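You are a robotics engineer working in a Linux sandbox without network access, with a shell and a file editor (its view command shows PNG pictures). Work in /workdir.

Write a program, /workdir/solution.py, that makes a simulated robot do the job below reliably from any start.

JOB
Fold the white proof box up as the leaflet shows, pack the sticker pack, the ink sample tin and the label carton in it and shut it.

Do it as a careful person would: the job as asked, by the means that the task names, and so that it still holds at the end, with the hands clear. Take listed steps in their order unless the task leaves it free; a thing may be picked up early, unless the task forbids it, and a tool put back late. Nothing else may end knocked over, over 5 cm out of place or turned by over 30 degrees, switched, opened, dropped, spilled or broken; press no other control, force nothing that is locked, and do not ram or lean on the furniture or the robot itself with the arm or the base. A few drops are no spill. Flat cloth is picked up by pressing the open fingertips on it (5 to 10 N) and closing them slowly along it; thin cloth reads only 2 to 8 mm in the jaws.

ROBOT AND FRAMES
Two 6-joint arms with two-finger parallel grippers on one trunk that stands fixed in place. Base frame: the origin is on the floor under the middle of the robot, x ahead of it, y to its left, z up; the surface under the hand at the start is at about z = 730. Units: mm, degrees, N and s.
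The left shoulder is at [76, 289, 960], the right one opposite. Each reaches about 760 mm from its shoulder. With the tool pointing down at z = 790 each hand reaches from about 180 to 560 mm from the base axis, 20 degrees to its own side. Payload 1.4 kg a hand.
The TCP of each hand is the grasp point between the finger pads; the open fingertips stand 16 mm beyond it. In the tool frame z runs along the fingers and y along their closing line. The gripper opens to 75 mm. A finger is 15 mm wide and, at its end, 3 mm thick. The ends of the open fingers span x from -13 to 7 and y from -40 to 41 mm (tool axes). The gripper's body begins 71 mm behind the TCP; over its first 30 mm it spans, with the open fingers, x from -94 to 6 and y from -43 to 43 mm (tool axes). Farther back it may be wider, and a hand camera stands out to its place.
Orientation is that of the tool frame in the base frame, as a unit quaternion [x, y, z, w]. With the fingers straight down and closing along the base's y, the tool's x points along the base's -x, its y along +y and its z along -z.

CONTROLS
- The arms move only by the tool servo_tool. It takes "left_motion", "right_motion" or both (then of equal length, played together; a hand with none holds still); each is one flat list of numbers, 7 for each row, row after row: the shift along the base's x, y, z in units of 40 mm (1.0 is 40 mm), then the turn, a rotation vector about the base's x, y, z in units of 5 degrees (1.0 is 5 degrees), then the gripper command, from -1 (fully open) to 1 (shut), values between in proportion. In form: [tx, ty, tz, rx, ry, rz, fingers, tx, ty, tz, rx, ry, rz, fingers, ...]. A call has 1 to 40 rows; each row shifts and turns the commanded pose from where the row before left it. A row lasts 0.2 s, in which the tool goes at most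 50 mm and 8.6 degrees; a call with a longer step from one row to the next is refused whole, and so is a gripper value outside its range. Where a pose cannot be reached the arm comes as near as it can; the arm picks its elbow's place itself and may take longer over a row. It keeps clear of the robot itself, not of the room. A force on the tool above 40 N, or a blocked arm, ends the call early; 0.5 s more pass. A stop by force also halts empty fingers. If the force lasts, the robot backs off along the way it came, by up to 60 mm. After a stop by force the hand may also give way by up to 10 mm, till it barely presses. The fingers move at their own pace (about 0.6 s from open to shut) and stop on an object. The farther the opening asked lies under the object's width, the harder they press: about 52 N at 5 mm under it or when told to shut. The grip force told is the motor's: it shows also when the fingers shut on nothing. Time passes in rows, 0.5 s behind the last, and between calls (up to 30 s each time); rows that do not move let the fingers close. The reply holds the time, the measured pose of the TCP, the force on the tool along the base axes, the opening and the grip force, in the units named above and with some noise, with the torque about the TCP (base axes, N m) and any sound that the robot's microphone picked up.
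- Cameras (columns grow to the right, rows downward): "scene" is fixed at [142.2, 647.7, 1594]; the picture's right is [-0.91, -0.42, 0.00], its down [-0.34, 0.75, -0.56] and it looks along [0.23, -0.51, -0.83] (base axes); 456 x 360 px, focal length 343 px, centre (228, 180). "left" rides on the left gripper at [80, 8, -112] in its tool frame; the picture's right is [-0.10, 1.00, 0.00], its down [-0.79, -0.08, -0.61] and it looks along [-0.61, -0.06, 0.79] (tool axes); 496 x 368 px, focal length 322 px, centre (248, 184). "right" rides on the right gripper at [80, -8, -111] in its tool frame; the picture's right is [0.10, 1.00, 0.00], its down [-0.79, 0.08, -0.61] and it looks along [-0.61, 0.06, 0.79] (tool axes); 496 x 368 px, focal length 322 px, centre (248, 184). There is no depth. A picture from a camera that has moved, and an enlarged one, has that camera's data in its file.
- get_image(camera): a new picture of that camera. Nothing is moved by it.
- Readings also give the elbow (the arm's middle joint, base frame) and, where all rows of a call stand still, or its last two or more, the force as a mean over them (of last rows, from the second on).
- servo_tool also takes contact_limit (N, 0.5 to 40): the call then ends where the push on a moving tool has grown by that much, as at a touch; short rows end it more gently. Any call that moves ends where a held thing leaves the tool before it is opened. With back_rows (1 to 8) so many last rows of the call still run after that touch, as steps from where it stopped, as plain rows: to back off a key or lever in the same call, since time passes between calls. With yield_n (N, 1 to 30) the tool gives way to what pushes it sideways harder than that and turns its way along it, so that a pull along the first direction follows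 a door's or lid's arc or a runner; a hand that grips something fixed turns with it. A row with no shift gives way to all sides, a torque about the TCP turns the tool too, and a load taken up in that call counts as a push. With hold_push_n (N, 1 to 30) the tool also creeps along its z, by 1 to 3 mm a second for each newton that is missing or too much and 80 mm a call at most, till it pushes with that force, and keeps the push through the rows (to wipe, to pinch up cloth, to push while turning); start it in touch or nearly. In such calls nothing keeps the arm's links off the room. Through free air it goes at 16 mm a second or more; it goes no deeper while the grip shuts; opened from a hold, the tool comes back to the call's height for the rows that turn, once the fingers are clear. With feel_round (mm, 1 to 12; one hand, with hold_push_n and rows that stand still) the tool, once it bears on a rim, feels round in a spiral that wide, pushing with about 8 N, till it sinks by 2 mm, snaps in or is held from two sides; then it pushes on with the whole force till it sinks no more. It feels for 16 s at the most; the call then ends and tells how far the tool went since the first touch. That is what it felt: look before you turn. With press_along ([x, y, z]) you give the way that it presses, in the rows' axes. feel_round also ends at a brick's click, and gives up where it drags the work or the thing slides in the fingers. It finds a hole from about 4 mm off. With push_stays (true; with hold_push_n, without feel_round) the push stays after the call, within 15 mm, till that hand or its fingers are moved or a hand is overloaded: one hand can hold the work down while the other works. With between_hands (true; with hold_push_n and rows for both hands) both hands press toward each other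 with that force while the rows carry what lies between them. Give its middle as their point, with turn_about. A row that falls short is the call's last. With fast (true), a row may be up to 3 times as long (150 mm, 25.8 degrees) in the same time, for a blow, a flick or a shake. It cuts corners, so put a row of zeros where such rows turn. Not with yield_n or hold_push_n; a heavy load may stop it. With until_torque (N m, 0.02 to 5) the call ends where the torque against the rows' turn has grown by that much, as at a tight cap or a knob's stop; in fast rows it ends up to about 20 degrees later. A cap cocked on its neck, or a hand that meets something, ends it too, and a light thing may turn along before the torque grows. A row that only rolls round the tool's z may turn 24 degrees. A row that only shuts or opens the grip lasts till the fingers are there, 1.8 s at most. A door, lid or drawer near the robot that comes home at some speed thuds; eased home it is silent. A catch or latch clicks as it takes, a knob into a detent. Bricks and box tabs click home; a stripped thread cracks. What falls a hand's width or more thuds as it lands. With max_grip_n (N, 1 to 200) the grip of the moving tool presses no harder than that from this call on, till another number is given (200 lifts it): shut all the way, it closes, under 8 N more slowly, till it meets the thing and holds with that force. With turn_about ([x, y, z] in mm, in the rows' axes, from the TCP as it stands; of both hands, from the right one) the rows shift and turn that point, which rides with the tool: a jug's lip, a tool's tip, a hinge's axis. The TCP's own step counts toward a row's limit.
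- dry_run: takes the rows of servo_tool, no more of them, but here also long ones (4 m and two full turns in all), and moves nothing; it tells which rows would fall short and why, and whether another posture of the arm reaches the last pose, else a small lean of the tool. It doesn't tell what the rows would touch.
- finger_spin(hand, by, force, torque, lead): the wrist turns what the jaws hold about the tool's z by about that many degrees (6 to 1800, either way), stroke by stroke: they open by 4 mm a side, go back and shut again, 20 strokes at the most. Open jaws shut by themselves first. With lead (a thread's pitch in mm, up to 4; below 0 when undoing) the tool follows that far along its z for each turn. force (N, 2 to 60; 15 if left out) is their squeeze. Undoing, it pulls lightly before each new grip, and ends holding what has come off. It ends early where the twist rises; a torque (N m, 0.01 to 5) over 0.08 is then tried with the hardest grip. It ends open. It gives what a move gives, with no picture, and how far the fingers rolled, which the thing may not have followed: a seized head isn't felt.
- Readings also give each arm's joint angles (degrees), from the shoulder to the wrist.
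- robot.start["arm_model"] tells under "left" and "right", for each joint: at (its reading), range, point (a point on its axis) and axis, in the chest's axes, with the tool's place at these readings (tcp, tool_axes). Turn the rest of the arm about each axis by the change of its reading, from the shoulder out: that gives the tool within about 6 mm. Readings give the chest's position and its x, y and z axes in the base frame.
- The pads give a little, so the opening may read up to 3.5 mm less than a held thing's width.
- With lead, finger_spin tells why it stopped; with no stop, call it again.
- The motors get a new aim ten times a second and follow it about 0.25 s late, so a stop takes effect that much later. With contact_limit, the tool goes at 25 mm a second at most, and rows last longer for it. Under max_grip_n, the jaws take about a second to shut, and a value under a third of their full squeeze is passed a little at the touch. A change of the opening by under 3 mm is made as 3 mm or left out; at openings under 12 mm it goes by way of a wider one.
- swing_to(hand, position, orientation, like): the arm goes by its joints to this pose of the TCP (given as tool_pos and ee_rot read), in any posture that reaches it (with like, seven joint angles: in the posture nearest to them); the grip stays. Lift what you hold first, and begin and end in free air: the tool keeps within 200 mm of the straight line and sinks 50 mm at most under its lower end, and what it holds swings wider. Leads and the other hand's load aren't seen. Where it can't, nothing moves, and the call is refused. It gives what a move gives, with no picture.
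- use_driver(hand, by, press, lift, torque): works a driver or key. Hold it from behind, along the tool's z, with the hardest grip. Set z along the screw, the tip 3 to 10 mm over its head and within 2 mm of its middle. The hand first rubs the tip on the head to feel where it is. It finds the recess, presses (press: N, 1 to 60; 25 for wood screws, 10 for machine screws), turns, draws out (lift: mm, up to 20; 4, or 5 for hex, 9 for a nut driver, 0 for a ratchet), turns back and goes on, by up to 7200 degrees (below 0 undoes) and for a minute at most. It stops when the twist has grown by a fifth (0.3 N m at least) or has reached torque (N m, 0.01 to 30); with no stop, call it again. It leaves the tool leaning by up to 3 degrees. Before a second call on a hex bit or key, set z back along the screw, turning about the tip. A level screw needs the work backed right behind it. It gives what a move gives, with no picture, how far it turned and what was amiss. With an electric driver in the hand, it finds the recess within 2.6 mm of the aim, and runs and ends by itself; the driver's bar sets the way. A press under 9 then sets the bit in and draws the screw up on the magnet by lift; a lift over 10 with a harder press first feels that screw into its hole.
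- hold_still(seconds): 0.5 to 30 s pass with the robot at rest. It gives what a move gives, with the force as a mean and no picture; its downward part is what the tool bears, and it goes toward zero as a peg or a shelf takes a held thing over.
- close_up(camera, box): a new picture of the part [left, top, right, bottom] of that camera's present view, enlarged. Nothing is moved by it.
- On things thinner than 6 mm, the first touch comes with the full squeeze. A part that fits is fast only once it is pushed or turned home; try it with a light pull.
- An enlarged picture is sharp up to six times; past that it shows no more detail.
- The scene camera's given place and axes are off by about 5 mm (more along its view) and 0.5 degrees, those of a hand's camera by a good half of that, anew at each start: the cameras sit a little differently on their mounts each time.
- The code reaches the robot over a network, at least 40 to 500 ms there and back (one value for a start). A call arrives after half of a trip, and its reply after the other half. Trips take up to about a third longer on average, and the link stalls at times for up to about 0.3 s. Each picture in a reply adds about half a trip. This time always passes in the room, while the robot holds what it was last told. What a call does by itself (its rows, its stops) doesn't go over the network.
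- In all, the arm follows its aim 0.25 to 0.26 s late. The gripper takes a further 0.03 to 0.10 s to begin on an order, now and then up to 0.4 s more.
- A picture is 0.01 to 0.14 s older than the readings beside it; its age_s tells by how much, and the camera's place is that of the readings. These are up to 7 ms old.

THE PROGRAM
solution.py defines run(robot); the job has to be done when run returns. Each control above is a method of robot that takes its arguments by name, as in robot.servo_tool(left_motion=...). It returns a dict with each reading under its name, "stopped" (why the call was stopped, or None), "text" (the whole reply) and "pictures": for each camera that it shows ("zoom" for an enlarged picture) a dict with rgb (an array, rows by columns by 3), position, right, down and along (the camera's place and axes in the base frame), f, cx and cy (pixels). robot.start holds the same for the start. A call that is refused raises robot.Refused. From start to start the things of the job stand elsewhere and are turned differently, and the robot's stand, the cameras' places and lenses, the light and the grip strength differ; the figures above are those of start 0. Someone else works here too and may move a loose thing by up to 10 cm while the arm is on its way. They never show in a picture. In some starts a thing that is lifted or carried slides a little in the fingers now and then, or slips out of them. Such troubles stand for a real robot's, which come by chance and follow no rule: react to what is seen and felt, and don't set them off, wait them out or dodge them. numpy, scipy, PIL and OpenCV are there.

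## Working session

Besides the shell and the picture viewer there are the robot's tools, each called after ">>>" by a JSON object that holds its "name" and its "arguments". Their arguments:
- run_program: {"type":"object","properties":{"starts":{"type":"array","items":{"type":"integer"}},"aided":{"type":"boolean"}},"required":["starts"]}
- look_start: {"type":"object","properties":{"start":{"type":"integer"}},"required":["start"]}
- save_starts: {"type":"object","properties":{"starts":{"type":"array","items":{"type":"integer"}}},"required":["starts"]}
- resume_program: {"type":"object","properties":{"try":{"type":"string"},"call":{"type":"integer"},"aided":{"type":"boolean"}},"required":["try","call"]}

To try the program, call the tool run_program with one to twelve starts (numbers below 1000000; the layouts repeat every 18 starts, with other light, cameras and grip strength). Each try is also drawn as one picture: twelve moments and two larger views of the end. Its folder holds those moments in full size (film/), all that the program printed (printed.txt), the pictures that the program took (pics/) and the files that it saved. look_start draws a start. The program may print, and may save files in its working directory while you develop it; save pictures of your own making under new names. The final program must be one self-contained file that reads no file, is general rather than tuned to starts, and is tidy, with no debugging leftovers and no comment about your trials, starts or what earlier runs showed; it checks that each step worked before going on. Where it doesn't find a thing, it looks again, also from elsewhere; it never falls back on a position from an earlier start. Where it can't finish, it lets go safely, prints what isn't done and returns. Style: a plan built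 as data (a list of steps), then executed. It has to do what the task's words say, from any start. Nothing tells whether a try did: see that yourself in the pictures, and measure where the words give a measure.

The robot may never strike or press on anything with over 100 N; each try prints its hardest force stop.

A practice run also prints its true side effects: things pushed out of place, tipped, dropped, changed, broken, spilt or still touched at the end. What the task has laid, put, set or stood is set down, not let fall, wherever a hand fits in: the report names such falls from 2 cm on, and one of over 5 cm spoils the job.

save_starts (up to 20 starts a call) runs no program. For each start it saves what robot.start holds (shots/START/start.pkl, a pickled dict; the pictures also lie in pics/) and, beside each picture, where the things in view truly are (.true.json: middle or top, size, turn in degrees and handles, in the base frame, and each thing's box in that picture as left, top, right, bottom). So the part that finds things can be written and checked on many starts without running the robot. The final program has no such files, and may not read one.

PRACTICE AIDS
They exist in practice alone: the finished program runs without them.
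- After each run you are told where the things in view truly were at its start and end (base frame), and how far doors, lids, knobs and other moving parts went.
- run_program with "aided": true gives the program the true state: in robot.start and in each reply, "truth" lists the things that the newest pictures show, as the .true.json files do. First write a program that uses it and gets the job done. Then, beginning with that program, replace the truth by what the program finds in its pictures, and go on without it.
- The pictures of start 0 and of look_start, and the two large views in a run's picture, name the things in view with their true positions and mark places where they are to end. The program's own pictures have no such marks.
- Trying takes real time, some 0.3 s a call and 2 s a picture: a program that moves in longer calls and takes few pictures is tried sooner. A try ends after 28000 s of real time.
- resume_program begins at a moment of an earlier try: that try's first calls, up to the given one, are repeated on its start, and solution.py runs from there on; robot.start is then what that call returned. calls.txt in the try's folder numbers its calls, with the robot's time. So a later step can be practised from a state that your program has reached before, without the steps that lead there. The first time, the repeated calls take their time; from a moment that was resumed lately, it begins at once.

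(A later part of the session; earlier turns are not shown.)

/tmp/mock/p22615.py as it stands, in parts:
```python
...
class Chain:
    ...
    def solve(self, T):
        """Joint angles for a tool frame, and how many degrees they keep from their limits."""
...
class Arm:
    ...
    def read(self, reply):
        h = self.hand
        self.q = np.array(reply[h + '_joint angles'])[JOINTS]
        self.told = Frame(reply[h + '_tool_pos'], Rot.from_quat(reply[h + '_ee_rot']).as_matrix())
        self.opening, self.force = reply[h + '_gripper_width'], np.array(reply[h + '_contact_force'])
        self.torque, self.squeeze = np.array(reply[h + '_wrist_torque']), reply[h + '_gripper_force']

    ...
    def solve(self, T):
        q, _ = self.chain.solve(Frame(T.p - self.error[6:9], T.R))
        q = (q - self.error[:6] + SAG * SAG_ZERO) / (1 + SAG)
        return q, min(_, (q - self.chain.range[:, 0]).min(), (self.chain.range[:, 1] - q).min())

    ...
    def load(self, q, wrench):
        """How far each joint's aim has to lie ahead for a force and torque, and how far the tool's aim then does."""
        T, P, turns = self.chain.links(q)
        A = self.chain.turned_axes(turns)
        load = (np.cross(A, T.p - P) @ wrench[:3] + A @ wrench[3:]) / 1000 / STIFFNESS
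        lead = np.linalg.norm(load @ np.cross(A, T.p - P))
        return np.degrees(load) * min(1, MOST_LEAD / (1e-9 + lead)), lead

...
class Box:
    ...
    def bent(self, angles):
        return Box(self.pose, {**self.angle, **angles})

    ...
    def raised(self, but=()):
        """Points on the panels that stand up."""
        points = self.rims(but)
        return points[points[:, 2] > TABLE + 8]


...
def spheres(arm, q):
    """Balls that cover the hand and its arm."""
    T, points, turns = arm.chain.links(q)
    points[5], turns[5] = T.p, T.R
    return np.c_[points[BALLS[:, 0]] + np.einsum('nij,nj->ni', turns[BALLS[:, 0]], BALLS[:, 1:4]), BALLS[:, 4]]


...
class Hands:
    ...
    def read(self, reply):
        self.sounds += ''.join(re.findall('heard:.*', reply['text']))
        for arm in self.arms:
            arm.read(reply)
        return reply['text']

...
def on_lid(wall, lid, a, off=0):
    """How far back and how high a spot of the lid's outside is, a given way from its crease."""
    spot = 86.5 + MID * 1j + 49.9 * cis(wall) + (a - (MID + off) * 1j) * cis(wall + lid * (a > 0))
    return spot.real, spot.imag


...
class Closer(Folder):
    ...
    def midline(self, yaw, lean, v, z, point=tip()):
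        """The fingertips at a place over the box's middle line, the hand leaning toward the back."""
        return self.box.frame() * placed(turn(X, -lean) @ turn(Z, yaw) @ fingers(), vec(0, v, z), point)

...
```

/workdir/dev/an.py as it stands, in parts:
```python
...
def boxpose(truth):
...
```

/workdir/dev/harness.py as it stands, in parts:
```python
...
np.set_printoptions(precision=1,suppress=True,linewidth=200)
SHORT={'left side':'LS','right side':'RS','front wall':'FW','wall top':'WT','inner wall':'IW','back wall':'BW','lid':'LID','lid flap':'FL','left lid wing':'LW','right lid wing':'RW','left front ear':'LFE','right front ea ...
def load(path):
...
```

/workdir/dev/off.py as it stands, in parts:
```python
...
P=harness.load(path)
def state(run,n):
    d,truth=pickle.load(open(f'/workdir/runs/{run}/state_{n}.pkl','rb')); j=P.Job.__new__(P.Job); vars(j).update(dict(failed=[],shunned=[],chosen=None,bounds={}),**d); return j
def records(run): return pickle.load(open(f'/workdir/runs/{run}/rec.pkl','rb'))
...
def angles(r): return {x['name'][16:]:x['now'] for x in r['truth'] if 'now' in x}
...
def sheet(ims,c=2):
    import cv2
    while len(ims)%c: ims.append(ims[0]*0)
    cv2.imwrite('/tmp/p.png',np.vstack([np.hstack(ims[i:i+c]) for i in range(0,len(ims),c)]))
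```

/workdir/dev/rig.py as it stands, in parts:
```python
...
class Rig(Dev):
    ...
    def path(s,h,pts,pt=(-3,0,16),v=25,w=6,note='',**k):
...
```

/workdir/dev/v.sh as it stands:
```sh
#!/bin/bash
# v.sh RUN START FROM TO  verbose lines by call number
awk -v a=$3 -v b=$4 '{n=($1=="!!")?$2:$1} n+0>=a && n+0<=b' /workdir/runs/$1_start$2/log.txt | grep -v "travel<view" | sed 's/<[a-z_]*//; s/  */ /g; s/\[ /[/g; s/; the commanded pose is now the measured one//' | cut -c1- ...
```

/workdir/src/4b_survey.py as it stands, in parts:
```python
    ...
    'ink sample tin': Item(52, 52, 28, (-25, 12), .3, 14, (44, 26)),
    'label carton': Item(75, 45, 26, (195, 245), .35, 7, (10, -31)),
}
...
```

View /tmp/p.png

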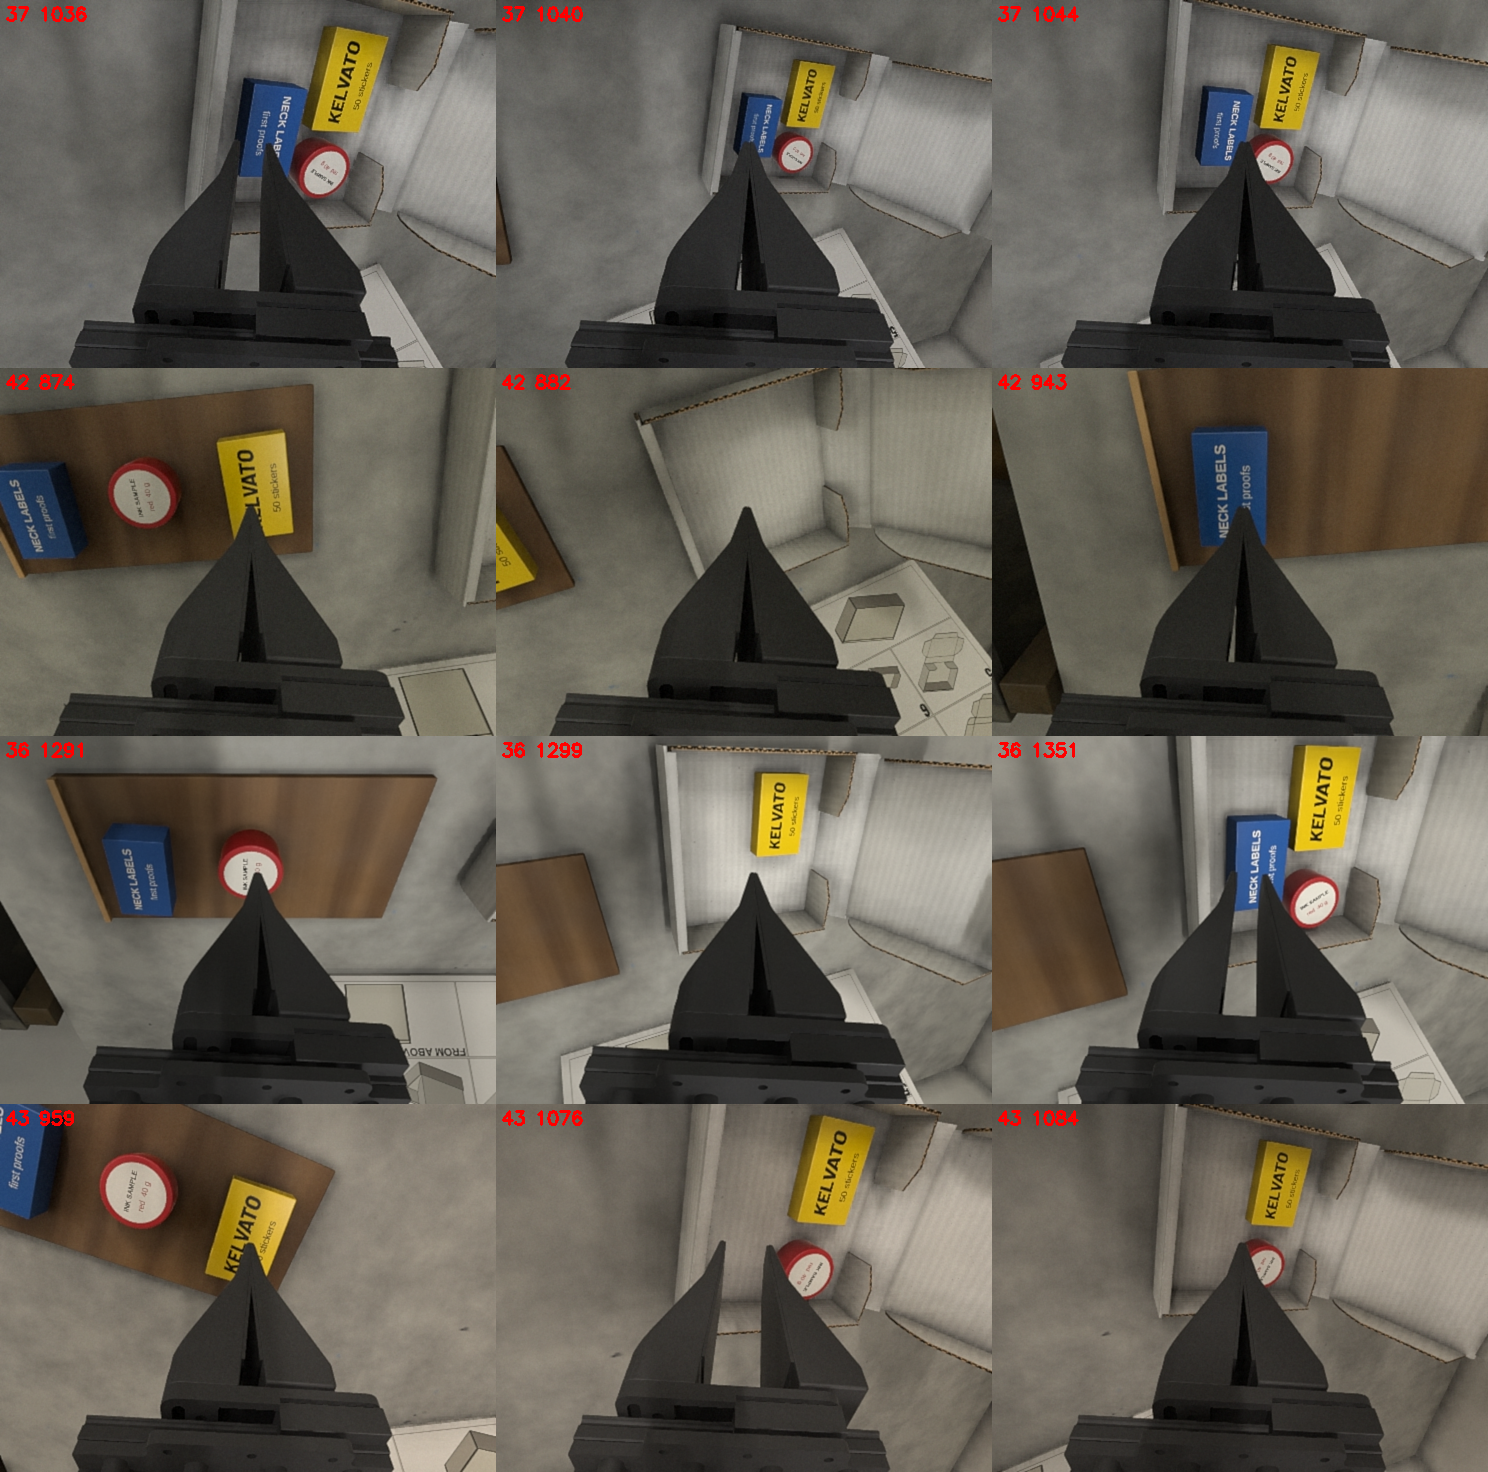

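```bash
cd /workdir; ls runs/104_start43 | head -30; dev/v.sh 104 43 1055 1076 | cut -c1-120; cat > /tmp/a.py <<'E'
import sys; sys.path.insert(0,'dev')
from off import *
import cv2
ims=[]
R=[r for r in records('104_start43') if 1050<r['n']<1131]
for r in R:
    t=[x for x in r['truth'] if x['name']=='label carton']
    print(r['n'],t)
for r in R:
    if r['n'] in (1059,1088) or [x for x in r['truth'] if x['name']=='label carton'] and r['n']>1070:
        im=np.ascontiguousarray(r['pic']['rgb'][:,:,::-1]); cv2.putText(im,f'{r["n"]}',(5,20),0,.6,(0,0,255),2); ims.append(im)
sheet(ims[:6],3)
E
python3 /tmp/a.py | cut -c1-260
```

```text
calls.txt
film
film.png
log.txt
pics
printed.txt
rec.pkl
solution.py
start.pkl
state_1131.pkl
state_1168.pkl
state_118.pkl
state_1205.pkl
state_202.pkl
state_305.pkl
state_425.pkl
state_645.pkl
state_756.pkl
state_861.pkl
state_903.pkl
state_955.pkl
 1057 travel r [64.3 -556.6 71.5] miss [0.3 -1.2 -1.3] w 75.1 F [-3. 0. 1.] dq [-0.2 0.1 0.2 -0.5 -0.1 -0.2]
 1060 track r [65.9 -555.7 46.8] miss [-0. 0.6 -0.4] w 60.0 F [2. -1. 1.] dq [-0.1 0.1 -0. 0. -0.2 0.2]
 1061 transfer r [70.7 -556.7 8.6] miss [-2.7 1.1 4.8] w 60.0 F [-3. -0. 7.] dq [0. -1.1 0.2 1.2 0. 0. ]
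 1062 transfer r [72. -559.3 8.5] miss [-1.3 -1.5 4.6] w 44.4 F [-4. -1. 7.] dq [0.1 -1. 0.1 0.8 0.8 0. ]
 1063 transfer r [68.4 -557.7 27.8] miss [-5. 0.1 -1.1] w 44.4 F [1. -0. -3.] dq [0.1 -0.2 0.7 0.1 0.7 0. ]
 !! 1064 travel stopped in row 9 (right hand): the held thing left the tool
 1066 travel r [153. -336. 82.1] miss [0. 0. 0.] w 0.0 F [-0. 0. 0.] dq [0. 0. 0. 0. 0. 0.]
 1067 travel r [10.4 -29.7 67.5] miss [-1.3 1.4 -1.4] w 0.0 F [1. 2. 1.] dq [0.2 0. 0.2 -0.4 -0. 0. ]
 1068 settle r [11.2 -30.1 67.5] miss [-0.6 1. -1.4] w 0.0 F [0. -1. 0.] dq [0.1 0. 0.2 -0.4 -0. 0. ]
 1069 settle r [11.6 -30.9 67.1] miss [-0.1 0.1 -1.8] w 0.0 F [-0. 2. 1.] dq [0. 0. 0.3 -0.4 -0. 0. ]
 1070 settle r [10. -32.1 68.8] miss [-1.8 -1.1 -0.1] w 0.0 F [-4. -7. -1.] dq [0.1 0. -0.1 0.5 -0. 0. ]
 1071 transfer r [9.8 -33.8 5.4] miss [-2. -2.8 -1.5] w 0.0 F [-2. -2. 1.] dq [0.1 0.2 -0.1 0.7 0.2 0.1]
 1072 transfer r [11.8 -35.5 78. ] miss [-0. -4.4 1.1] w 58.9 F [-0. 1. -1.] dq [-0.2 0.3 -0.8 1.7 0.2 -0.2]
1051 [{'name': 'label carton', 'centre': [344.0, -442.0, 752.0], 'size': [75.0, 45.0, 26.0], 'yaw': 160.0, 'tilt': 0, 'foot_top_z': [739.0, 765.0]}]
1055 [{'name': 'label carton', 'centre': [344.0, -442.0, 752.0], 'size': [75.0, 45.0, 26.0], 'yaw': 160.0, 'tilt': 0, 'foot_top_z': [739.0, 765.0]}]
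1059 [{'name': 'label carton', 'centre': [344.0, -442.0, 752.0], 'size': [75.0, 45.0, 26.0], 'yaw': 160.0, 'tilt': 0, 'foot_top_z': [739.0, 765.0]}]
1076 [{'name': 'label carton', 'centre': [441.0, -297.0, 752.0], 'size': [75.0, 45.0, 26.0], 'yaw': 163.0, 'tilt': 0, 'foot_top_z': [739.0, 765.0]}]
1080 [{'name': 'label carton', 'centre': [441.0, -297.0, 752.0], 'size': [75.0, 45.0, 26.0], 'yaw': 163.0, 'tilt': 0, 'foot_top_z': [739.0, 765.0]}]
1084 [{'name': 'label carton', 'centre': [441.0, -297.0, 752.0], 'size': [75.0, 45.0, 26.0], 'yaw': 163.0, 'tilt': 0, 'foot_top_z': [739.0, 765.0]}]
1088 [{'name': 'label carton', 'centre': [441.0, -297.0, 752.0], 'size': [75.0, 45.0, 26.0], 'yaw': 163.0, 'tilt': 0, 'foot_top_z': [739.0, 765.0]}]
1092 [{'name': 'label carton', 'centre': [441.0, -297.0, 752.0], 'size': [75.0, 45.0, 26.0], 'yaw': 163.0, 'tilt': 0, 'foot_top_z': [739.0, 765.0]}]
1107 [{'name': 'label carton', 'centre': [364.0, 86.0, 746.0], 'size': [75.0, 45.0, 26.0], 'yaw': 171.0, 'tilt': 0, 'foot_top_z': [733.0, 759.0]}]
1111 [{'name': 'label carton', 'centre': [364.0, 86.0, 746.0], 'size': [75.0, 45.0, 26.0], 'yaw': 171.0, 'tilt': 0, 'foot_top_z': [733.0, 759.0]}]
1115 [{'name': 'label carton', 'centre': [364.0, 86.0, 746.0], 'size': [75.0, 45.0, 26.0], 'yaw': 171.0, 'tilt': 0, 'foot_top_z': [733.0, 759.0]}]
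1119 [{'name': 'label carton', 'centre': [364.0, 86.0, 746.0], 'size': [75.0, 45.0, 26.0], 'yaw': 171.0, 'tilt': 0, 'foot_top_z': [733.0, 759.0]}]
1123 [{'name': 'label carton', 'centre': [364.0, 86.0, 746.0], 'size': [75.0, 45.0, 26.0], 'yaw': 171.0, 'tilt': 0, 'foot_top_z': [733.0, 759.0]}]
1127 [{'name': 'label carton', 'centre': [364.0, 86.0, 746.0], 'size': [75.0, 45.0, 26.0], 'yaw': 171.0, 'tilt': 0, 'foot_top_z': [733.0, 759.0]}]
```

View /tmp/p.png

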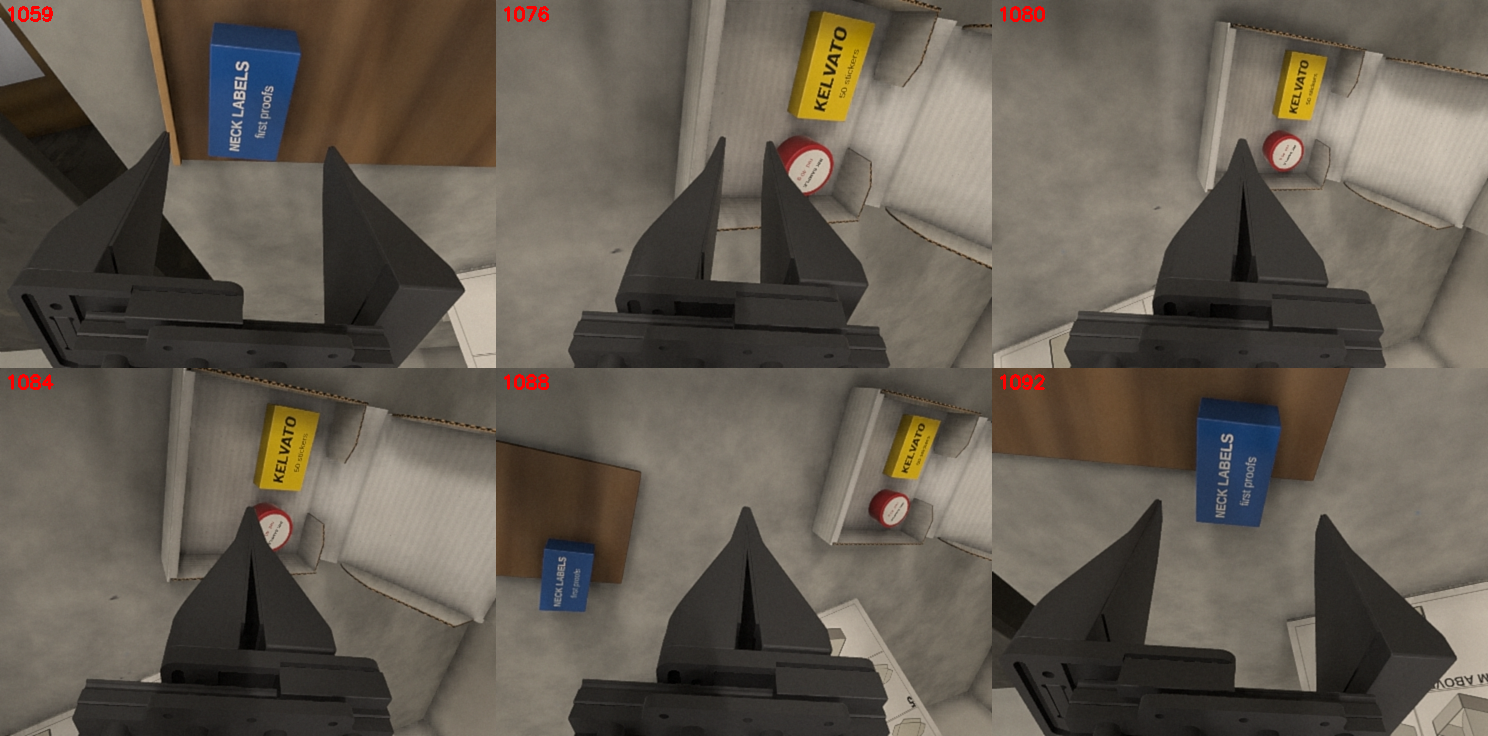

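```bash
cd /workdir; grep -h "held thing left" runs/10[0-4]_start*/log.txt | grep "transfer" | cut -c1-80; grep -l "transfer.*held thing left" runs/10[0-4]_start*/log.txt; cat > /tmp/a.py <<'E'
import sys; sys.path.insert(0,'dev')
from off import *
import cv2,re
for s in range(36,48):
    n=min(int(f.split('_')[-1][:-4]) for f in glob.glob(f'runs/104_start{s}/state_*.pkl'))
    j=state(f'104_start{s}',n)
    rect=cv2.minAreaRect(np.float32(j.board[:,:2]))
    tr=pickle.load(open(f'runs/104_start{s}/state_{n}.pkl','rb'))[1]
    b=[v for k,v in tr.items() if 'board' in k or 'tray' in k]
    print(s,np.round(rect[0]),np.round(rect[1]),round(rect[2]),[round(cv2.pointPolygonTest(np.float32(j.board[:,:2]),tuple(map(float,p[:2])),True)) for p in j.items.values()],[(x.get('centre',x.get('middle')),x['size']) for x in b], [np.round(p[:2]-tr[k]['centre'][:2]-j.gauge[:2]) for k,p in j.items.items() if k in tr])
E
python3 /tmp/a.py | cut -c1-260; sed -n '/== .* 8 raise/,$p' runs/104_start45/log.txt | grep -v "^    " | cut -c1-120 | head -30
```

```text
  !! 1020 transfer<pack stopped in row 4 (right hand): the held thing left the t
  !! 1064 travel<transfer stopped in row 9 (right hand): the held thing left the
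runs/104_start43/log.txt
36 [ 473. -174.] [139. 288.] 5 [54, 64, 59] [([469.0, -170.0, 737.0], [140.0, 280.0, 15.0])] [array([-5., -3.]), array([-5., -1.]), array([2., 6.])]
37 [ 372. -264.] [147. 276.] 83 [44, 72, 56] [([389.0, -261.0, 737.0], [140.0, 280.0, 15.0])] [array([-2.,  2.]), array([-3., -3.]), array([-1., -3.])]
38 [ 392. -239.] [274. 158.] 12 [44, 73, 58] [([404.0, -235.0, 737.0], [140.0, 280.0, 15.0])] [array([0., 3.]), array([-0., -2.]), array([4., 7.])]
39 [ 554. -259.] [287. 151.] 50 [53, 66, 65] [([545.0, -263.0, 737.0], [140.0, 280.0, 15.0])] [array([4., 4.]), array([ 1., -4.]), array([ 0., -4.])]
40 [ 643. -207.] [141. 300.] 70 [64, 66, 60] [([638.0, -213.0, 737.0], [140.0, 280.0, 15.0])] [array([4., 7.]), array([3., 5.]), array([4., 4.])]
41 [ 450. -248.] [277. 148.] 7 [51, 70, 57] [([450.0, -245.0, 737.0], [140.0, 280.0, 15.0])] [array([-7., -5.]), array([-1.,  1.]), array([ 1., -1.])]
42 [ 433. -226.] [139. 310.] 10 [52, 67, 62] [([434.0, -215.0, 737.0], [140.0, 280.0, 15.0])] [array([ 1., -0.]), array([1., 2.]), array([-0.,  7.])]
43 [ 361. -322.] [215. 138.] 74 [49, 68, -14] [([364.0, -359.0, 737.0], [140.0, 280.0, 15.0])] [array([2., 2.]), array([ 4., -2.]), array([ 5., -0.])]
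44 [ 344. -148.] [248. 140.] 39 [48, 66, 25] [([335.0, -160.0, 737.0], [140.0, 280.0, 15.0])] [array([ 7., -5.]), array([10.,  7.]), array([10., -4.])]
45 [ 470. -309.] [139. 317.] 26 [68, 65, 62] [([460.0, -294.0, 737.0], [140.0, 280.0, 15.0])] [array([ 1., -1.]), array([ 2., -2.]), array([ 5., -3.])]
46 [ 489. -283.] [284. 143.] 67 [48, 67, 54] [([479.0, -284.0, 737.0], [140.0, 280.0, 15.0])] [array([1., 2.]), array([-3., -2.]), array([-5.,  0.])]
47 [ 445. -335.] [136. 318.] 19 [47, 60, 66] [([454.0, -319.0, 737.0], [140.0, 280.0, 15.0])] [array([1., 5.]), array([-2., -0.]), array([-2.,  1.])]
== 918 t1895 8 raise the back wall and the lid
  spot 922 stick True [ 503.6 -378.8  739.    28.8] e[ 0.3 -0.2] in[  -9.6 -485.4]
  spot 926 stick True [ 503.9 -379.2  739.    28.9] e[ 0.6 -0.6] in[  -9.6 -485.4]
  spot 936 stick False [ 503.9 -379.2  739.    28.9] e[ 0.6 -0.6] in[  -9.6 -485.4]
  spot 940 stick False [ 503.9 -379.2  739.    28.9] e[ 0.6 -0.6] in[  -9.6 -485.4]
  spot 944 stick False [ 503.9 -379.2  739.    28.9] e[ 0.6 -0.6] in[  -9.6 -485.4]
  spot 948 stick False [ 503.9 -379.2  739.    28.9] e[ 0.6 -0.6] in[  -9.6 -485.4]
  spot 952 stick False [ 503.9 -379.2  739.    28.9] e[ 0.6 -0.6] in[  -9.6 -485.4]
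  spot 956 stick True [ 504.2 -379.8  739.    28.8] e[ 0.9 -1.2] in[  -9.6 -485.4]
  spot 960 stick True [ 502.2 -379.2  739.    28.9] e[-1.1 -0.5] in[  -9.6 -485.4]
  spot 977 stick False [403.4 125.5 733.    8.5] e[ 1.1 -3.9] in[-34.5  32. ]
  spot 981 stick True [405.1 129.9 733.    7. ] e[2.9 0.6] in[-34.5  32. ]
  spot 985 ink s True [ 470.3 -297.7  739.    -9.7] e[ 1.  -0.1] in[ -31.3 -400.2]
  spot 989 ink s True [ 470.8 -298.2  739.    38.7] e[ 1.5 -0.6] in[ -31.3 -400.2]
  spot 1003 ink s True [479.3 134.6 733.   81.6] e[ 4.  -0.8] in[38.6 27.1]
  spot 1007 label True [ 425.1 -221.9  739.    19.3] e[ 2.8 -1.3] in[ -66.4 -317.1]
  spot 1011 label True [ 424.2 -218.3  739.    21.6] e[1.9 2.3] in[ -66.4 -317.1]
  spot 1027 label True [457.3  75.1 733.    6.4] e[ 3.  -0.2] in[  9.  -29.1]
== 1027 t2046 9 pack the three items
  transfer[0,-20,0,0] p123-124 t2053 [432.9 112.6  12.3] e[ 2.6 -0.7  0.2] s0.83 WT=85(90)
  T 1073 [47.4 66.2][83.9 42.1] R[-81.9  90.9] lid67 p126 [-2.3 -1.3 -0.2] BW=91 LID=66 FL=74
  T 1079 [46.4 66.6][82.9 42.5] R[-73.6  84.8] lid68 p127 [-2.3 -1.3 -0.2] BW=91 LID=66 FL=95
  T 1083 [46.3 66.3][83.2 42.8] R[-67.7  82.5] lid69 p128 [-2.3 -1.3 -0.2] BW=90 LID=66 FL=106
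  T 1085 [45.6 63.4][83.6 42.6] R[-67.   75.1] lid73 p129 [-2.3 -1.3 -0.2] BW=90 LID=70 FL=111
  T 1089 [44.2 60.7][83.5 42.4] R[-68.7  63.1] lid76 p130 [-2.3 -1.3 -0.2] BW=90 LID=75 FL=112
  T 1091 [43.2 58.7][83.6 42.7] R[-69.4  55.1] lid80 p131 [-2.3 -1.3 -0.2] BW=90 LID=78 FL=111
  press_lid[180,-30] p132-133 t2173 [434.7 107.2  12.2] e[ 3.4 -0.1  0.1] s0.78 WT=85(90) LID=93(92) FL=57(87)
== 1112 t2173 10 shut the lid and tuck its flap in
end 1113 t2179
```

```bash
cd /workdir; dev/v.sh 104 45 923 1024 | grep -v "^ *[0-9]* settle" | cut -c1-100; cat > /tmp/a.py <<'E'
import sys; sys.path.insert(0,'dev')
from off import *
from an import boxpose
for r in records('104_start45'):
    if r['n']>915 and r['n']<1040 and any(t['name']=='white proof box' for t in r['truth']): 
        o,y=boxpose(r['truth']); print(r['n'],np.round(o[:2]),round(y,1),[(t['name'][:4],t['centre'],t['yaw'],t['tilt']) for t in r['truth'] if t['name'] in P.ITEMS and t['centre'][1]>-50])
E
python3 /tmp/a.py | cut -c1-200 | awk 'NR%2==0'
```

```text
 924 travel r [-36.5 -495.6 74.7] miss [1. 0.4 -0.5] w 74.9 F [1. -0. -1.] dq [0.2 0.2 -0.3 0.1 0.3 
 927 track r [-21.8 -493.2 53.9] miss [3.2 -1.2 1.3] w 66.0 F [-2. -0. -0.] dq [0.1 0.2 -0.5 -0.1 0.
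 931 transfer r [-10.1 -482.1 13.1] miss [-5.6 2.3 -1.4] w 66.0 F [-2. 0. 0.] dq [-0. -0.3 0.7 0.6 -
 932 transfer r [-11.7 -481.3 80.8] miss [-7.3 3. -3.7] w 62.9 F [-1. -0. -2.] dq [-0. -0.3 1.2 0.4 
 958 travel r [-37.5 -497.3 74.3] miss [-0.5 -0.1 -0.8] w 74.9 F [-0. 1. 1.] dq [0. 0.1 -0.1 0.1 0.3
 961 track r [-28.6 -490.4 51.2] miss [-1.9 1.3 -1.5] w 66.0 F [-3. 1. 1.] dq [0. 0.1 0.2 0.1 -0. 0.
 965 transfer r [-3. -484.3 17.9] miss [3.1 -0.3 3.4] w 66.0 F [-2. 0. 0.] dq [-0.1 -0.2 -0.3 -0. -0
 966 transfer r [-0.9 -485.9 18.2] miss [5.2 -1.9 3.7] w 49.9 F [-2. 1. 1.] dq [-0.1 -0. -0.7 -0.1 -
 967 transfer r [-7.4 -483.7 37.5] miss [-1.3 0.4 -2. ] w 49.9 F [-1. -0. -2.] dq [-0.1 0.3 -0.2 0.3
 968 travel r [-31.8 26.5 66.7] miss [-2.9 -1.5 -3.8] w 49.9 F [-5. -5. -1.] dq [-0. 0.5 -0.3 0.8 -0
 972 transfer r [-27.6 29.9 14.7] miss [1.3 1.9 6.2] w 49.9 F [-0. -0. 4.] dq [0.1 -0.7 -0. 0.1 0.1 
 973 transfer r [-28.5 29. 81.3] miss [0.4 0.9 2.8] w 63.8 F [-0. 1. -1.] dq [0.1 -0.3 0. -0.1 0.1 0
 987 travel r [-57.4 -413.7 78.3] miss [0.8 0. 0.1] w 74.9 F [3. -1. -1.] dq [0.1 0.1 -0.2 0. 0.2 0.
 990 track r [-45.5 -408.8 56.1] miss [0.2 -0.2 0.1] w 68.9 F [-3. 0. 2.] dq [-0.1 0.1 -0.2 0.3 -0.1
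 991 transfer r [-23.8 -399.3 18.3] miss [1.3 -0.4 0.1] w 68.9 F [-3. -0. 1.] dq [-0. 0.3 -0.7 0.7 -
 992 transfer r [-20.4 -400.9 19.2] miss [4.7 -2. 1. ] w 50.9 F [-1. 2. 2.] dq [-0. 0.3 -0.7 -0.2 0.
 993 transfer r [-27.6 -399. 40.1] miss [-2.4 -0.1 -3.1] w 50.9 F [-0. 1. -2.] dq [-0. 0.4 0. 0.2 0.
 994 travel r [46.5 28.2 68.1] miss [-2.5 1. -6.1] w 50.9 F [6. 6. -0.] dq [0.1 0.8 -0.4 0.2 -0.3 -0
 998 transfer r [48.1 25. 18.1] miss [-0.9 -2.2 5.9] w 50.9 F [3. 2. 0.] dq [-0.1 -1. 0.5 0.7 0.2 0.
 999 transfer r [51.5 28.7 95.1] miss [2.4 1.5 12.8] w 66.0 F [0. 0. -2.] dq [0. -1.2 -0.2 0.2 0.3 0
 1009 travel r [-81.6 -323.5 79.7] miss [2.3 -0.8 0.2] w 74.6 F [2. -0. -0.] dq [-0. 0.3 -0.4 -0. 0.
 1012 track r [-75.1 -319.1 54.3] miss [0.4 -1.3 -0.7] w 61.7 F [-3. -1. 2.] dq [-0.1 0.2 -0.1 -0. 0
 1015 transfer r [-61. -314.6 14.5] miss [-0.2 -0.2 0.8] w 61.7 F [-2. -0. 2.] dq [0. -0.1 -0.1 0.4 
 1016 transfer r [-56.7 -313.2 15.8] miss [4. 1.2 2.1] w 44.4 F [-2. -1. 1.] dq [0.1 -0. -0.5 -0. -0
 1017 transfer r [-63.4 -313. 38.2] miss [-2.6 1.4 -0.5] w 44.4 F [0. -1. -4.] dq [0.2 -0.1 0.1 0.4 
 1018 travel r [11.2 -32.1 67.9] miss [-2.3 -1.1 -1.8] w 44.4 F [-3. -2. -1.] dq [0. 0.2 0. 0.4 -0.2
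 1022 transfer r [16.5 -26. 11.8] miss [3. 5. 4.1] w 44.4 F [2. 2. 3.] dq [0.1 -0.3 -0.2 -0.7 -0.3 0
 1023 transfer r [11.8 -29.5 78.7] miss [-1.7 1.5 1. ] w 59.3 F [-4. -2. -1.] dq [0.1 0.4 -1. 1. -0.
922 [435. 104.] 9.0 []
936 [435. 104.] 9.0 []
944 [435. 104.] 9.0 []
952 [435. 104.] 9.0 []
960 [435. 104.] 9.0 []
981 [425. 126.] 12.0 [('stic', [399.0, 130.0, 743.0], 9.0, 0)]
989 [425. 126.] 12.0 [('stic', [399.0, 130.0, 743.0], 9.0, 0)]
1007 [425. 126.] 12.0 [('stic', [399.0, 130.0, 743.0], 9.0, 0), ('ink ', [472.0, 136.0, 747.0], 16.0, 0)]
1027 [427. 114.] 12.0 [('stic', [395.0, 129.0, 743.0], 21.0, 0), ('ink ', [476.0, 137.0, 747.0], 12.0, 0), ('labe', [451.0, 76.0, 746.0], 8.0, 0)]
1035 [427. 114.] 12.0 [('stic', [395.0, 129.0, 743.0], 21.0, 0), ('ink ', [476.0, 137.0, 747.0], 12.0, 0), ('labe', [451.0, 76.0, 746.0], 8.0, 0)]
```

```bash
cd /workdir; dev/v.sh 104 44 545 566 | cut -c1-200; cat > /tmp/a.py <<'E'
import sys; sys.path.insert(0,'dev')
from off import *
from an import boxpose
for d in sorted(glob.glob('runs/10[024]_start*')+glob.glob('runs/09[5-9]_start*')):
    try: R=records(d[5:])
    except Exception: continue
    last={}
    for r in R:
        for t in r['truth'] or []:
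            c=t.get('centre')
            if c is None or 'white proof box' in t['name']: continue
            k=t['name']
            if k in last and np.linalg.norm(np.subtract(c,last[k][1]))>8 and not (k in P.ITEMS and c[2]<748 and r['n']>850): print(d[5:],k,last[k],r['n'],c)
            last[k]=(r['n'],c)
        if any(t['name']=='white proof box' for t in r['truth']) and r['n']<130:
            o,y=boxpose(r['truth'])
            if 'b' in last and np.linalg.norm(o[:2]-last['b'])>8: print(d[5:],'box',r['n'],o[:2]-last['b'])
            last['b']=o[:2]
E
python3 /tmp/a.py | cut -c1-200 | head -30
```

```text
 545 press_top l [76.3 -75.4 44.5] miss [-1.7 6.1 -9.5] w 0.0 F [-1. 0. 26.] dq [-0.2 1. 0.1 -0.3 1.5 0. ]
 548 let_go l [77. -78.3 48.7] miss [1.6 -3. 5.2] w 0.0 F [-3. 1. 4.] dq [0. -0.3 -0.5 0.5 -0.9 -0.1]
 549 let_go l [91.2 -62.5 129.2] miss [-1. -0.2 -1.7] w 0.0 F [-3. 0. -1.] dq [-0. 0. 0.4 -0.2 -0.1 0.4]
 550 travel l [-95.7 236.3 154. ] miss [-0.4 2.2 -0. ] w 0.0 F [0. -1. 0.] dq [-0.4 0.2 -0.3 0.1 -0.1 -0.1]
 551 let_go r [-43.7 -79.2 8.8] miss [0.4 0.8 1.3] w 25.7 F [-1. -2. -1.] dq [-0. 0. -0.3 0.2 -0. -0. ]
 !! 552 let_go right hand out of reach, approached as far as the arm can: row 2 (row 2: the arm would meet the robot's body; short by 22.0 mm and 0.0 
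 552 let_go r [-58.3 -83.7 22.9] miss [0. 0. 0.] w 25.7 F [1. -0. -0.] dq [0. 0. 0. 0. 0. 0.]
 !! 553 let_go right hand out of reach, approached as far as the arm can: row 1 (row 1: the arm would meet the robot's body; short by 3.0 mm and 1.0 d
 553 let_go r [-58.3 -83.9 23.3] miss [0. 0. 0.] w 25.7 F [2. 5. -1.] dq [0. 0. 0. 0. 0. 0.]
 !! 554 settle right hand out of reach, approached as far as the arm can: row 3 (row 3: the arm would meet the robot's body; short by 6.0 mm and 0.0 d
 554 settle r [-58.2 -83.6 24.9] miss [0. 0. 0.] w 25.7 F [1. 1. -1.] dq [0. 0. 0. 0. 0. 0.]
 !! 555 settle right hand out of reach, approached as far as the arm can: row 4 (row 4: the arm would meet the robot's body; short by 9.0 mm and 0.0 d
 555 settle r [-58.2 -83.7 24.5] miss [0. 0. 0.] w 25.7 F [1. 4. -2.] dq [0. 0. 0. 0. 0. 0.]
 !! 556 settle right hand out of reach, approached as far as the arm can: row 5 (row 5: the arm would meet the robot's body; short by 11.0 mm and 0.0 
 556 settle r [-58.9 -85.8 22.3] miss [0. 0. 0.] w 25.7 F [2. 2. -2.] dq [0. 0. 0. 0. 0. 0.]
 557 let_go r [-36.7 -76.1 5. ] miss [22.2 9.7 -17.3] w 45.6 F [-4. -5. 6.] dq [-1.7 4.4 -4.2 -3.1 -0.1 -2.3]
 !! 558 let_go right hand out of reach, approached as far as the arm can: row 3 (row 3: the arm would meet the robot's body; short by 25.0 mm and 0.0 
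 558 let_go r [-57.4 -88.8 14.3] miss [0. 0. 0.] w 45.6 F [1. 3. -0.] dq [0. 0. 0. 0. 0. 0.]
 !! 559 let_go right hand out of reach, approached as far as the arm can: row 5 (row 5: the arm would meet the robot's body; short by 21.0 mm and 0.0 
 559 let_go r [-57. -88.8 16.5] miss [0. 0. 0.] w 45.6 F [2. 4. -1.] dq [0. 0. 0. 0. 0. 0.]
 560 settle r [-56.9 -86.2 19.2] miss [44.6 -0.8 -82.4] w 45.6 F [3. 4. -1.] dq [-4.6 10.1 0.1 -12.1 -0.2 -5.3]
 !! 561 settle right hand out of reach, approached as far as the arm can: row 1 (row 1: the arm would meet the robot's body; short by 32.0 mm and 1.0 
 561 settle r [-56.9 -86.2 19.2] miss [0. 0. 0.] w 45.6 F [2. 3. -1.] dq [0. 0. 0. 0. 0. 0.]
 !! 562 settle stopped in row 3 (right hand): the force on the tool passed its limit at 40 N (the readings are from after the stop)
 564 settle r [-45.8 -79.4 7. ] miss [-0.7 0.6 -0.4] w 45.6 F [-2. -4. 2.] dq [0.1 0.1 -0.1 0. 0. 0. ]
 565 travel r [-72.2 -576.5 184.1] miss [-0.9 -0.9 0.1] w 45.6 F [1. 0. 0.] dq [-0. 0.2 -0.1 0.3 0.3 0.2]
095_start12 box 128 [-46.7  27.5]
095_start14 box 126 [-81.7  66.7]
095_start16 box 127 [-59.8 130.3]
095_start3 box 126 [-69.2 108.1]
095_start4 box 128 [-46.8   8.3]
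095_start5 box 128 [-64.8  43.6]
095_start7 box 126 [-20.9  13.7]
095_start8 box 102 [-29.1 -10.8]
095_start9 box 127 [-67.1  89.4]
102_start21 box 127 [-76.2 121.4]
102_start22 box 127 [-56.4  11.1]
102_start23 box 126 [-57.3  39.3]
102_start25 box 127 [-22.   14.8]
102_start26 box 120 [-39.1  -8.8]
102_start27 box 127 [-92.6 108.7]
102_start30 box 127 [-60.4  -4.6]
102_start32 box 126 [-81.9  66.8]
102_start34 box 126 [-57.2 129.1]
104_start39 box 129 [-69.3 115.8]
104_start40 box 127 [-49.4   9.6]
104_start41 box 126 [-68.7  46.4]
104_start43 box 126 [-19.7  12.6]
104_start43 label carton (1059, [344.0, -442.0, 752.0]) 1076 [441.0, -297.0, 752.0]
104_start44 box 114 [-41.   -9.5]
104_start45 box 126 [-93.2 108.9]
104_start46 box 123 [-20.   -4.7]
```

```bash
cd /workdir; cat > /tmp/a.py <<'E'
import sys,re; sys.path.insert(0,'dev')
from off import *
for s,n in ((36,1233),(37,958),(39,927),(42,870),(43,955),(44,None),(45,918)):
    L=open(f'runs/104_start{s}/log.txt').read()
    n=int(re.search(r'== (\d+) t\d+ 8 ',L)[1])
    j=state(f'104_start{s}',n)
    how=[float(x) for x in re.findall(r'choose hold_floor<raise_lid r \[(.*?)\]|choose raise_lid<attempt r \[(.*?)\]',L)[-1][1].split()] if 0 else None
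    m=re.findall(r'choose (\S+) (.) \[(.*?)\] ease (\S+)',L[:L.index(f'== {n} ')])
    m=[x for x in m if not x[0].startswith('peer')][-2:]
    how=[float(x) for x in m[0][2].split()]; lean=float(m[1][2])
    q=j.right.solve(j.midline(*how,-24,2))[0]; S=P.spheres(j.right,q)
    pts=j.box.bent({'back wall':90,'lid':40,'lid flap':66}).raised()
    pts=pts[pts[:,2]>830]
    D=P.cdist(S[:,:3],pts)-S[:,3:]; i=D.min(1).argmin()
    SL=P.spheres(j.left,j.left.solve(j.midline(90,lean,*P.on_lid(90,40,144)))[0])
    D2=P.cdist(S[:,:3],SL[:,:3])-S[:,3:]-SL[:,3]; a,b=np.unravel_index(D2.argmin(),D2.shape)
    print(s,j.box.pose,m[0][2:],m[1][2:],'lid gap %.0f'%D.min(),P.BALLS[i],'limb %.0f'%D[P.LIMB].min(),'arms %.0f'%D2.min(),P.BALLS[a],P.BALLS[b], re.findall(r'swing_lid<raise_lid l (.*?) w',L)[0])
E
python3 /tmp/a.py | cut -c1-260
```

```text
36 [401.6 119.7   0.4] (' 90. -28.', '10.9') ('40.', '7.9') lid gap -5 [  5 -86  55 -64  14] limb -3 arms 39 [  5  -2  55 -64  14] [ 5 -3  0  0 20] [  1.   -2.  161.4] miss [ 1.   2.9 -1.3]
37 [361.2 123.4  -7.5] (' 90. -28.', '10.5') ('35.', '9.4') lid gap -4 [  5 -86  55 -64  14] limb -3 arms 32 [ 3 52  0 67 33] [  5 -86 -55 -64  14] [  3.2  12.5 161.6] miss [ 3.1 17.5 -1.1]
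39 [463.7  40.6   7.8] (' 90. -28.', '9.1') ('40.', '12.0') lid gap -2 [  5 -86  55 -64  14] limb 10 arms 46 [  5  -2  55 -64  14] [ 5 -3  0  0 20] [  1.4  -1.  163.5] miss [1.4 3.9 0.9]
42 [382.  120.4  16. ] (' 90. -28.', '11.0') ('40.', '5.4') lid gap -1 [  5 -86  55 -64  14] limb 5 arms 46 [  5  -2  55 -64  14] [ 5 -3  0  0 20] [  0.8  -3.7 163.9] miss [0.7 1.3 1.2]
43 [345.5 120.9  -8.3] (' 90. -28.', '10.3') ('35.', '8.7') lid gap -6 [  5 -86  55 -64  14] limb -2 arms 36 [ 4  3  0 29 35] [ 5 -3  0  0 20] [  1.4  10.1 166. ] miss [ 1.4 15.   3.3]
44 [383.6 122.3  -0.4] (' 90. -28.', '10.6') ('40.', '10.1') lid gap -7 [  5 -86  55 -64  14] limb -4 arms 42 [  5  -2  55 -64  14] [ 5 -3  0  0 20] [  0.3  -1.3 161.6] miss [ 0.3  3.6 -1. ]
45 [441.1 102.8   8.5] (' 90. -28.', '10.5') ('40.', '12.0') lid gap -7 [  5 -86  55 -64  14] limb -4 arms 36 [  5  -2  55 -64  14] [ 5 -3  0  0 20] [  1.9  -5.5 163.2] miss [ 1.9 -0.5  0.5]
```

```bash
cd /workdir; cat > /tmp/a.py <<'E'
import sys,re; sys.path.insert(0,'dev')
from off import *
import cv2
ims=[]
for s in (36,37,39,42,43,44,45):
    L=open(f'runs/104_start{s}/log.txt').read()
    N={int(b):int(a) for a,b in re.findall(r'== (\d+) t\d+ (\d+) ',L)}
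    R=records(f'104_start{s}')
    out=[]
    for r in R:
        if r['n'] in (N[3],N[7]) or N[7]<r['n']<=N[8] and 'after' in r:
            a=angles(r); out.append(' '.join(f'{SHORT[k]}={a[k]:.0f}' for k in ('left side','right side','left back ear','right back ear','back wall','lid') if k in a))
    print(s,' | '.join(out[-3:]))
    if s in (37,43):
        for r in [r for r in R if r['n']<=N[8]][-2:]: ims.append(cv2.resize(np.ascontiguousarray(r['pic']['rgb'][:260,70:430,::-1]),None,fx=2,fy=2,interpolation=cv2.INTER_CUBIC))
sheet(ims,2)
E
python3 /tmp/a.py | cut -c1-260; grep -n "^94[3-7]\b" runs/104_start37/calls.txt | cut -c1-200
```

```text
36 LS=89 RS=89 LBE=90 RBE=90 BW=-0 LID=0 | LS=89 LBE=90 LID=-1 | LS=89 LBE=90 BW=45 LID=19
37 LS=89 RS=91 LBE=90 RBE=88 BW=-0 | LS=89 LBE=90 LID=-0 | LS=89 LBE=90 BW=35 LID=25
39 LS=89 RS=89 LBE=89 RBE=90 BW=0 | LS=89 LBE=89 RBE=90 BW=18 | LS=89 LBE=90 BW=44 LID=18
42 LS=91 RS=90 LBE=88 RBE=90 BW=-0 LID=0 | LS=91 LBE=88 BW=17 LID=-1 | LS=91 LBE=90 BW=45 LID=18
43 LS=89 RS=91 LBE=94 RBE=88 BW=-0 | LS=89 LBE=94 LID=-1 | LS=89 LBE=94 BW=35 LID=23
44 LS=90 RS=89 LBE=90 RBE=89 BW=-0 LID=0 | LS=90 LBE=90 LID=-0 | LS=90 LBE=90 BW=44 LID=17
45 LS=90 RS=89 LBE=90 RBE=89 BW=-0 | LS=90 LBE=90 BW=17 LID=-1 | LS=90 LBE=90 BW=45 LID=19
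943:943 2024.5 s dry_run
944:944 2027.0 s servo_tool
945:945 2032.3 s servo_tool
946:946 2045.0 s hold_still
947:947 2049.6 s servo_tool
```

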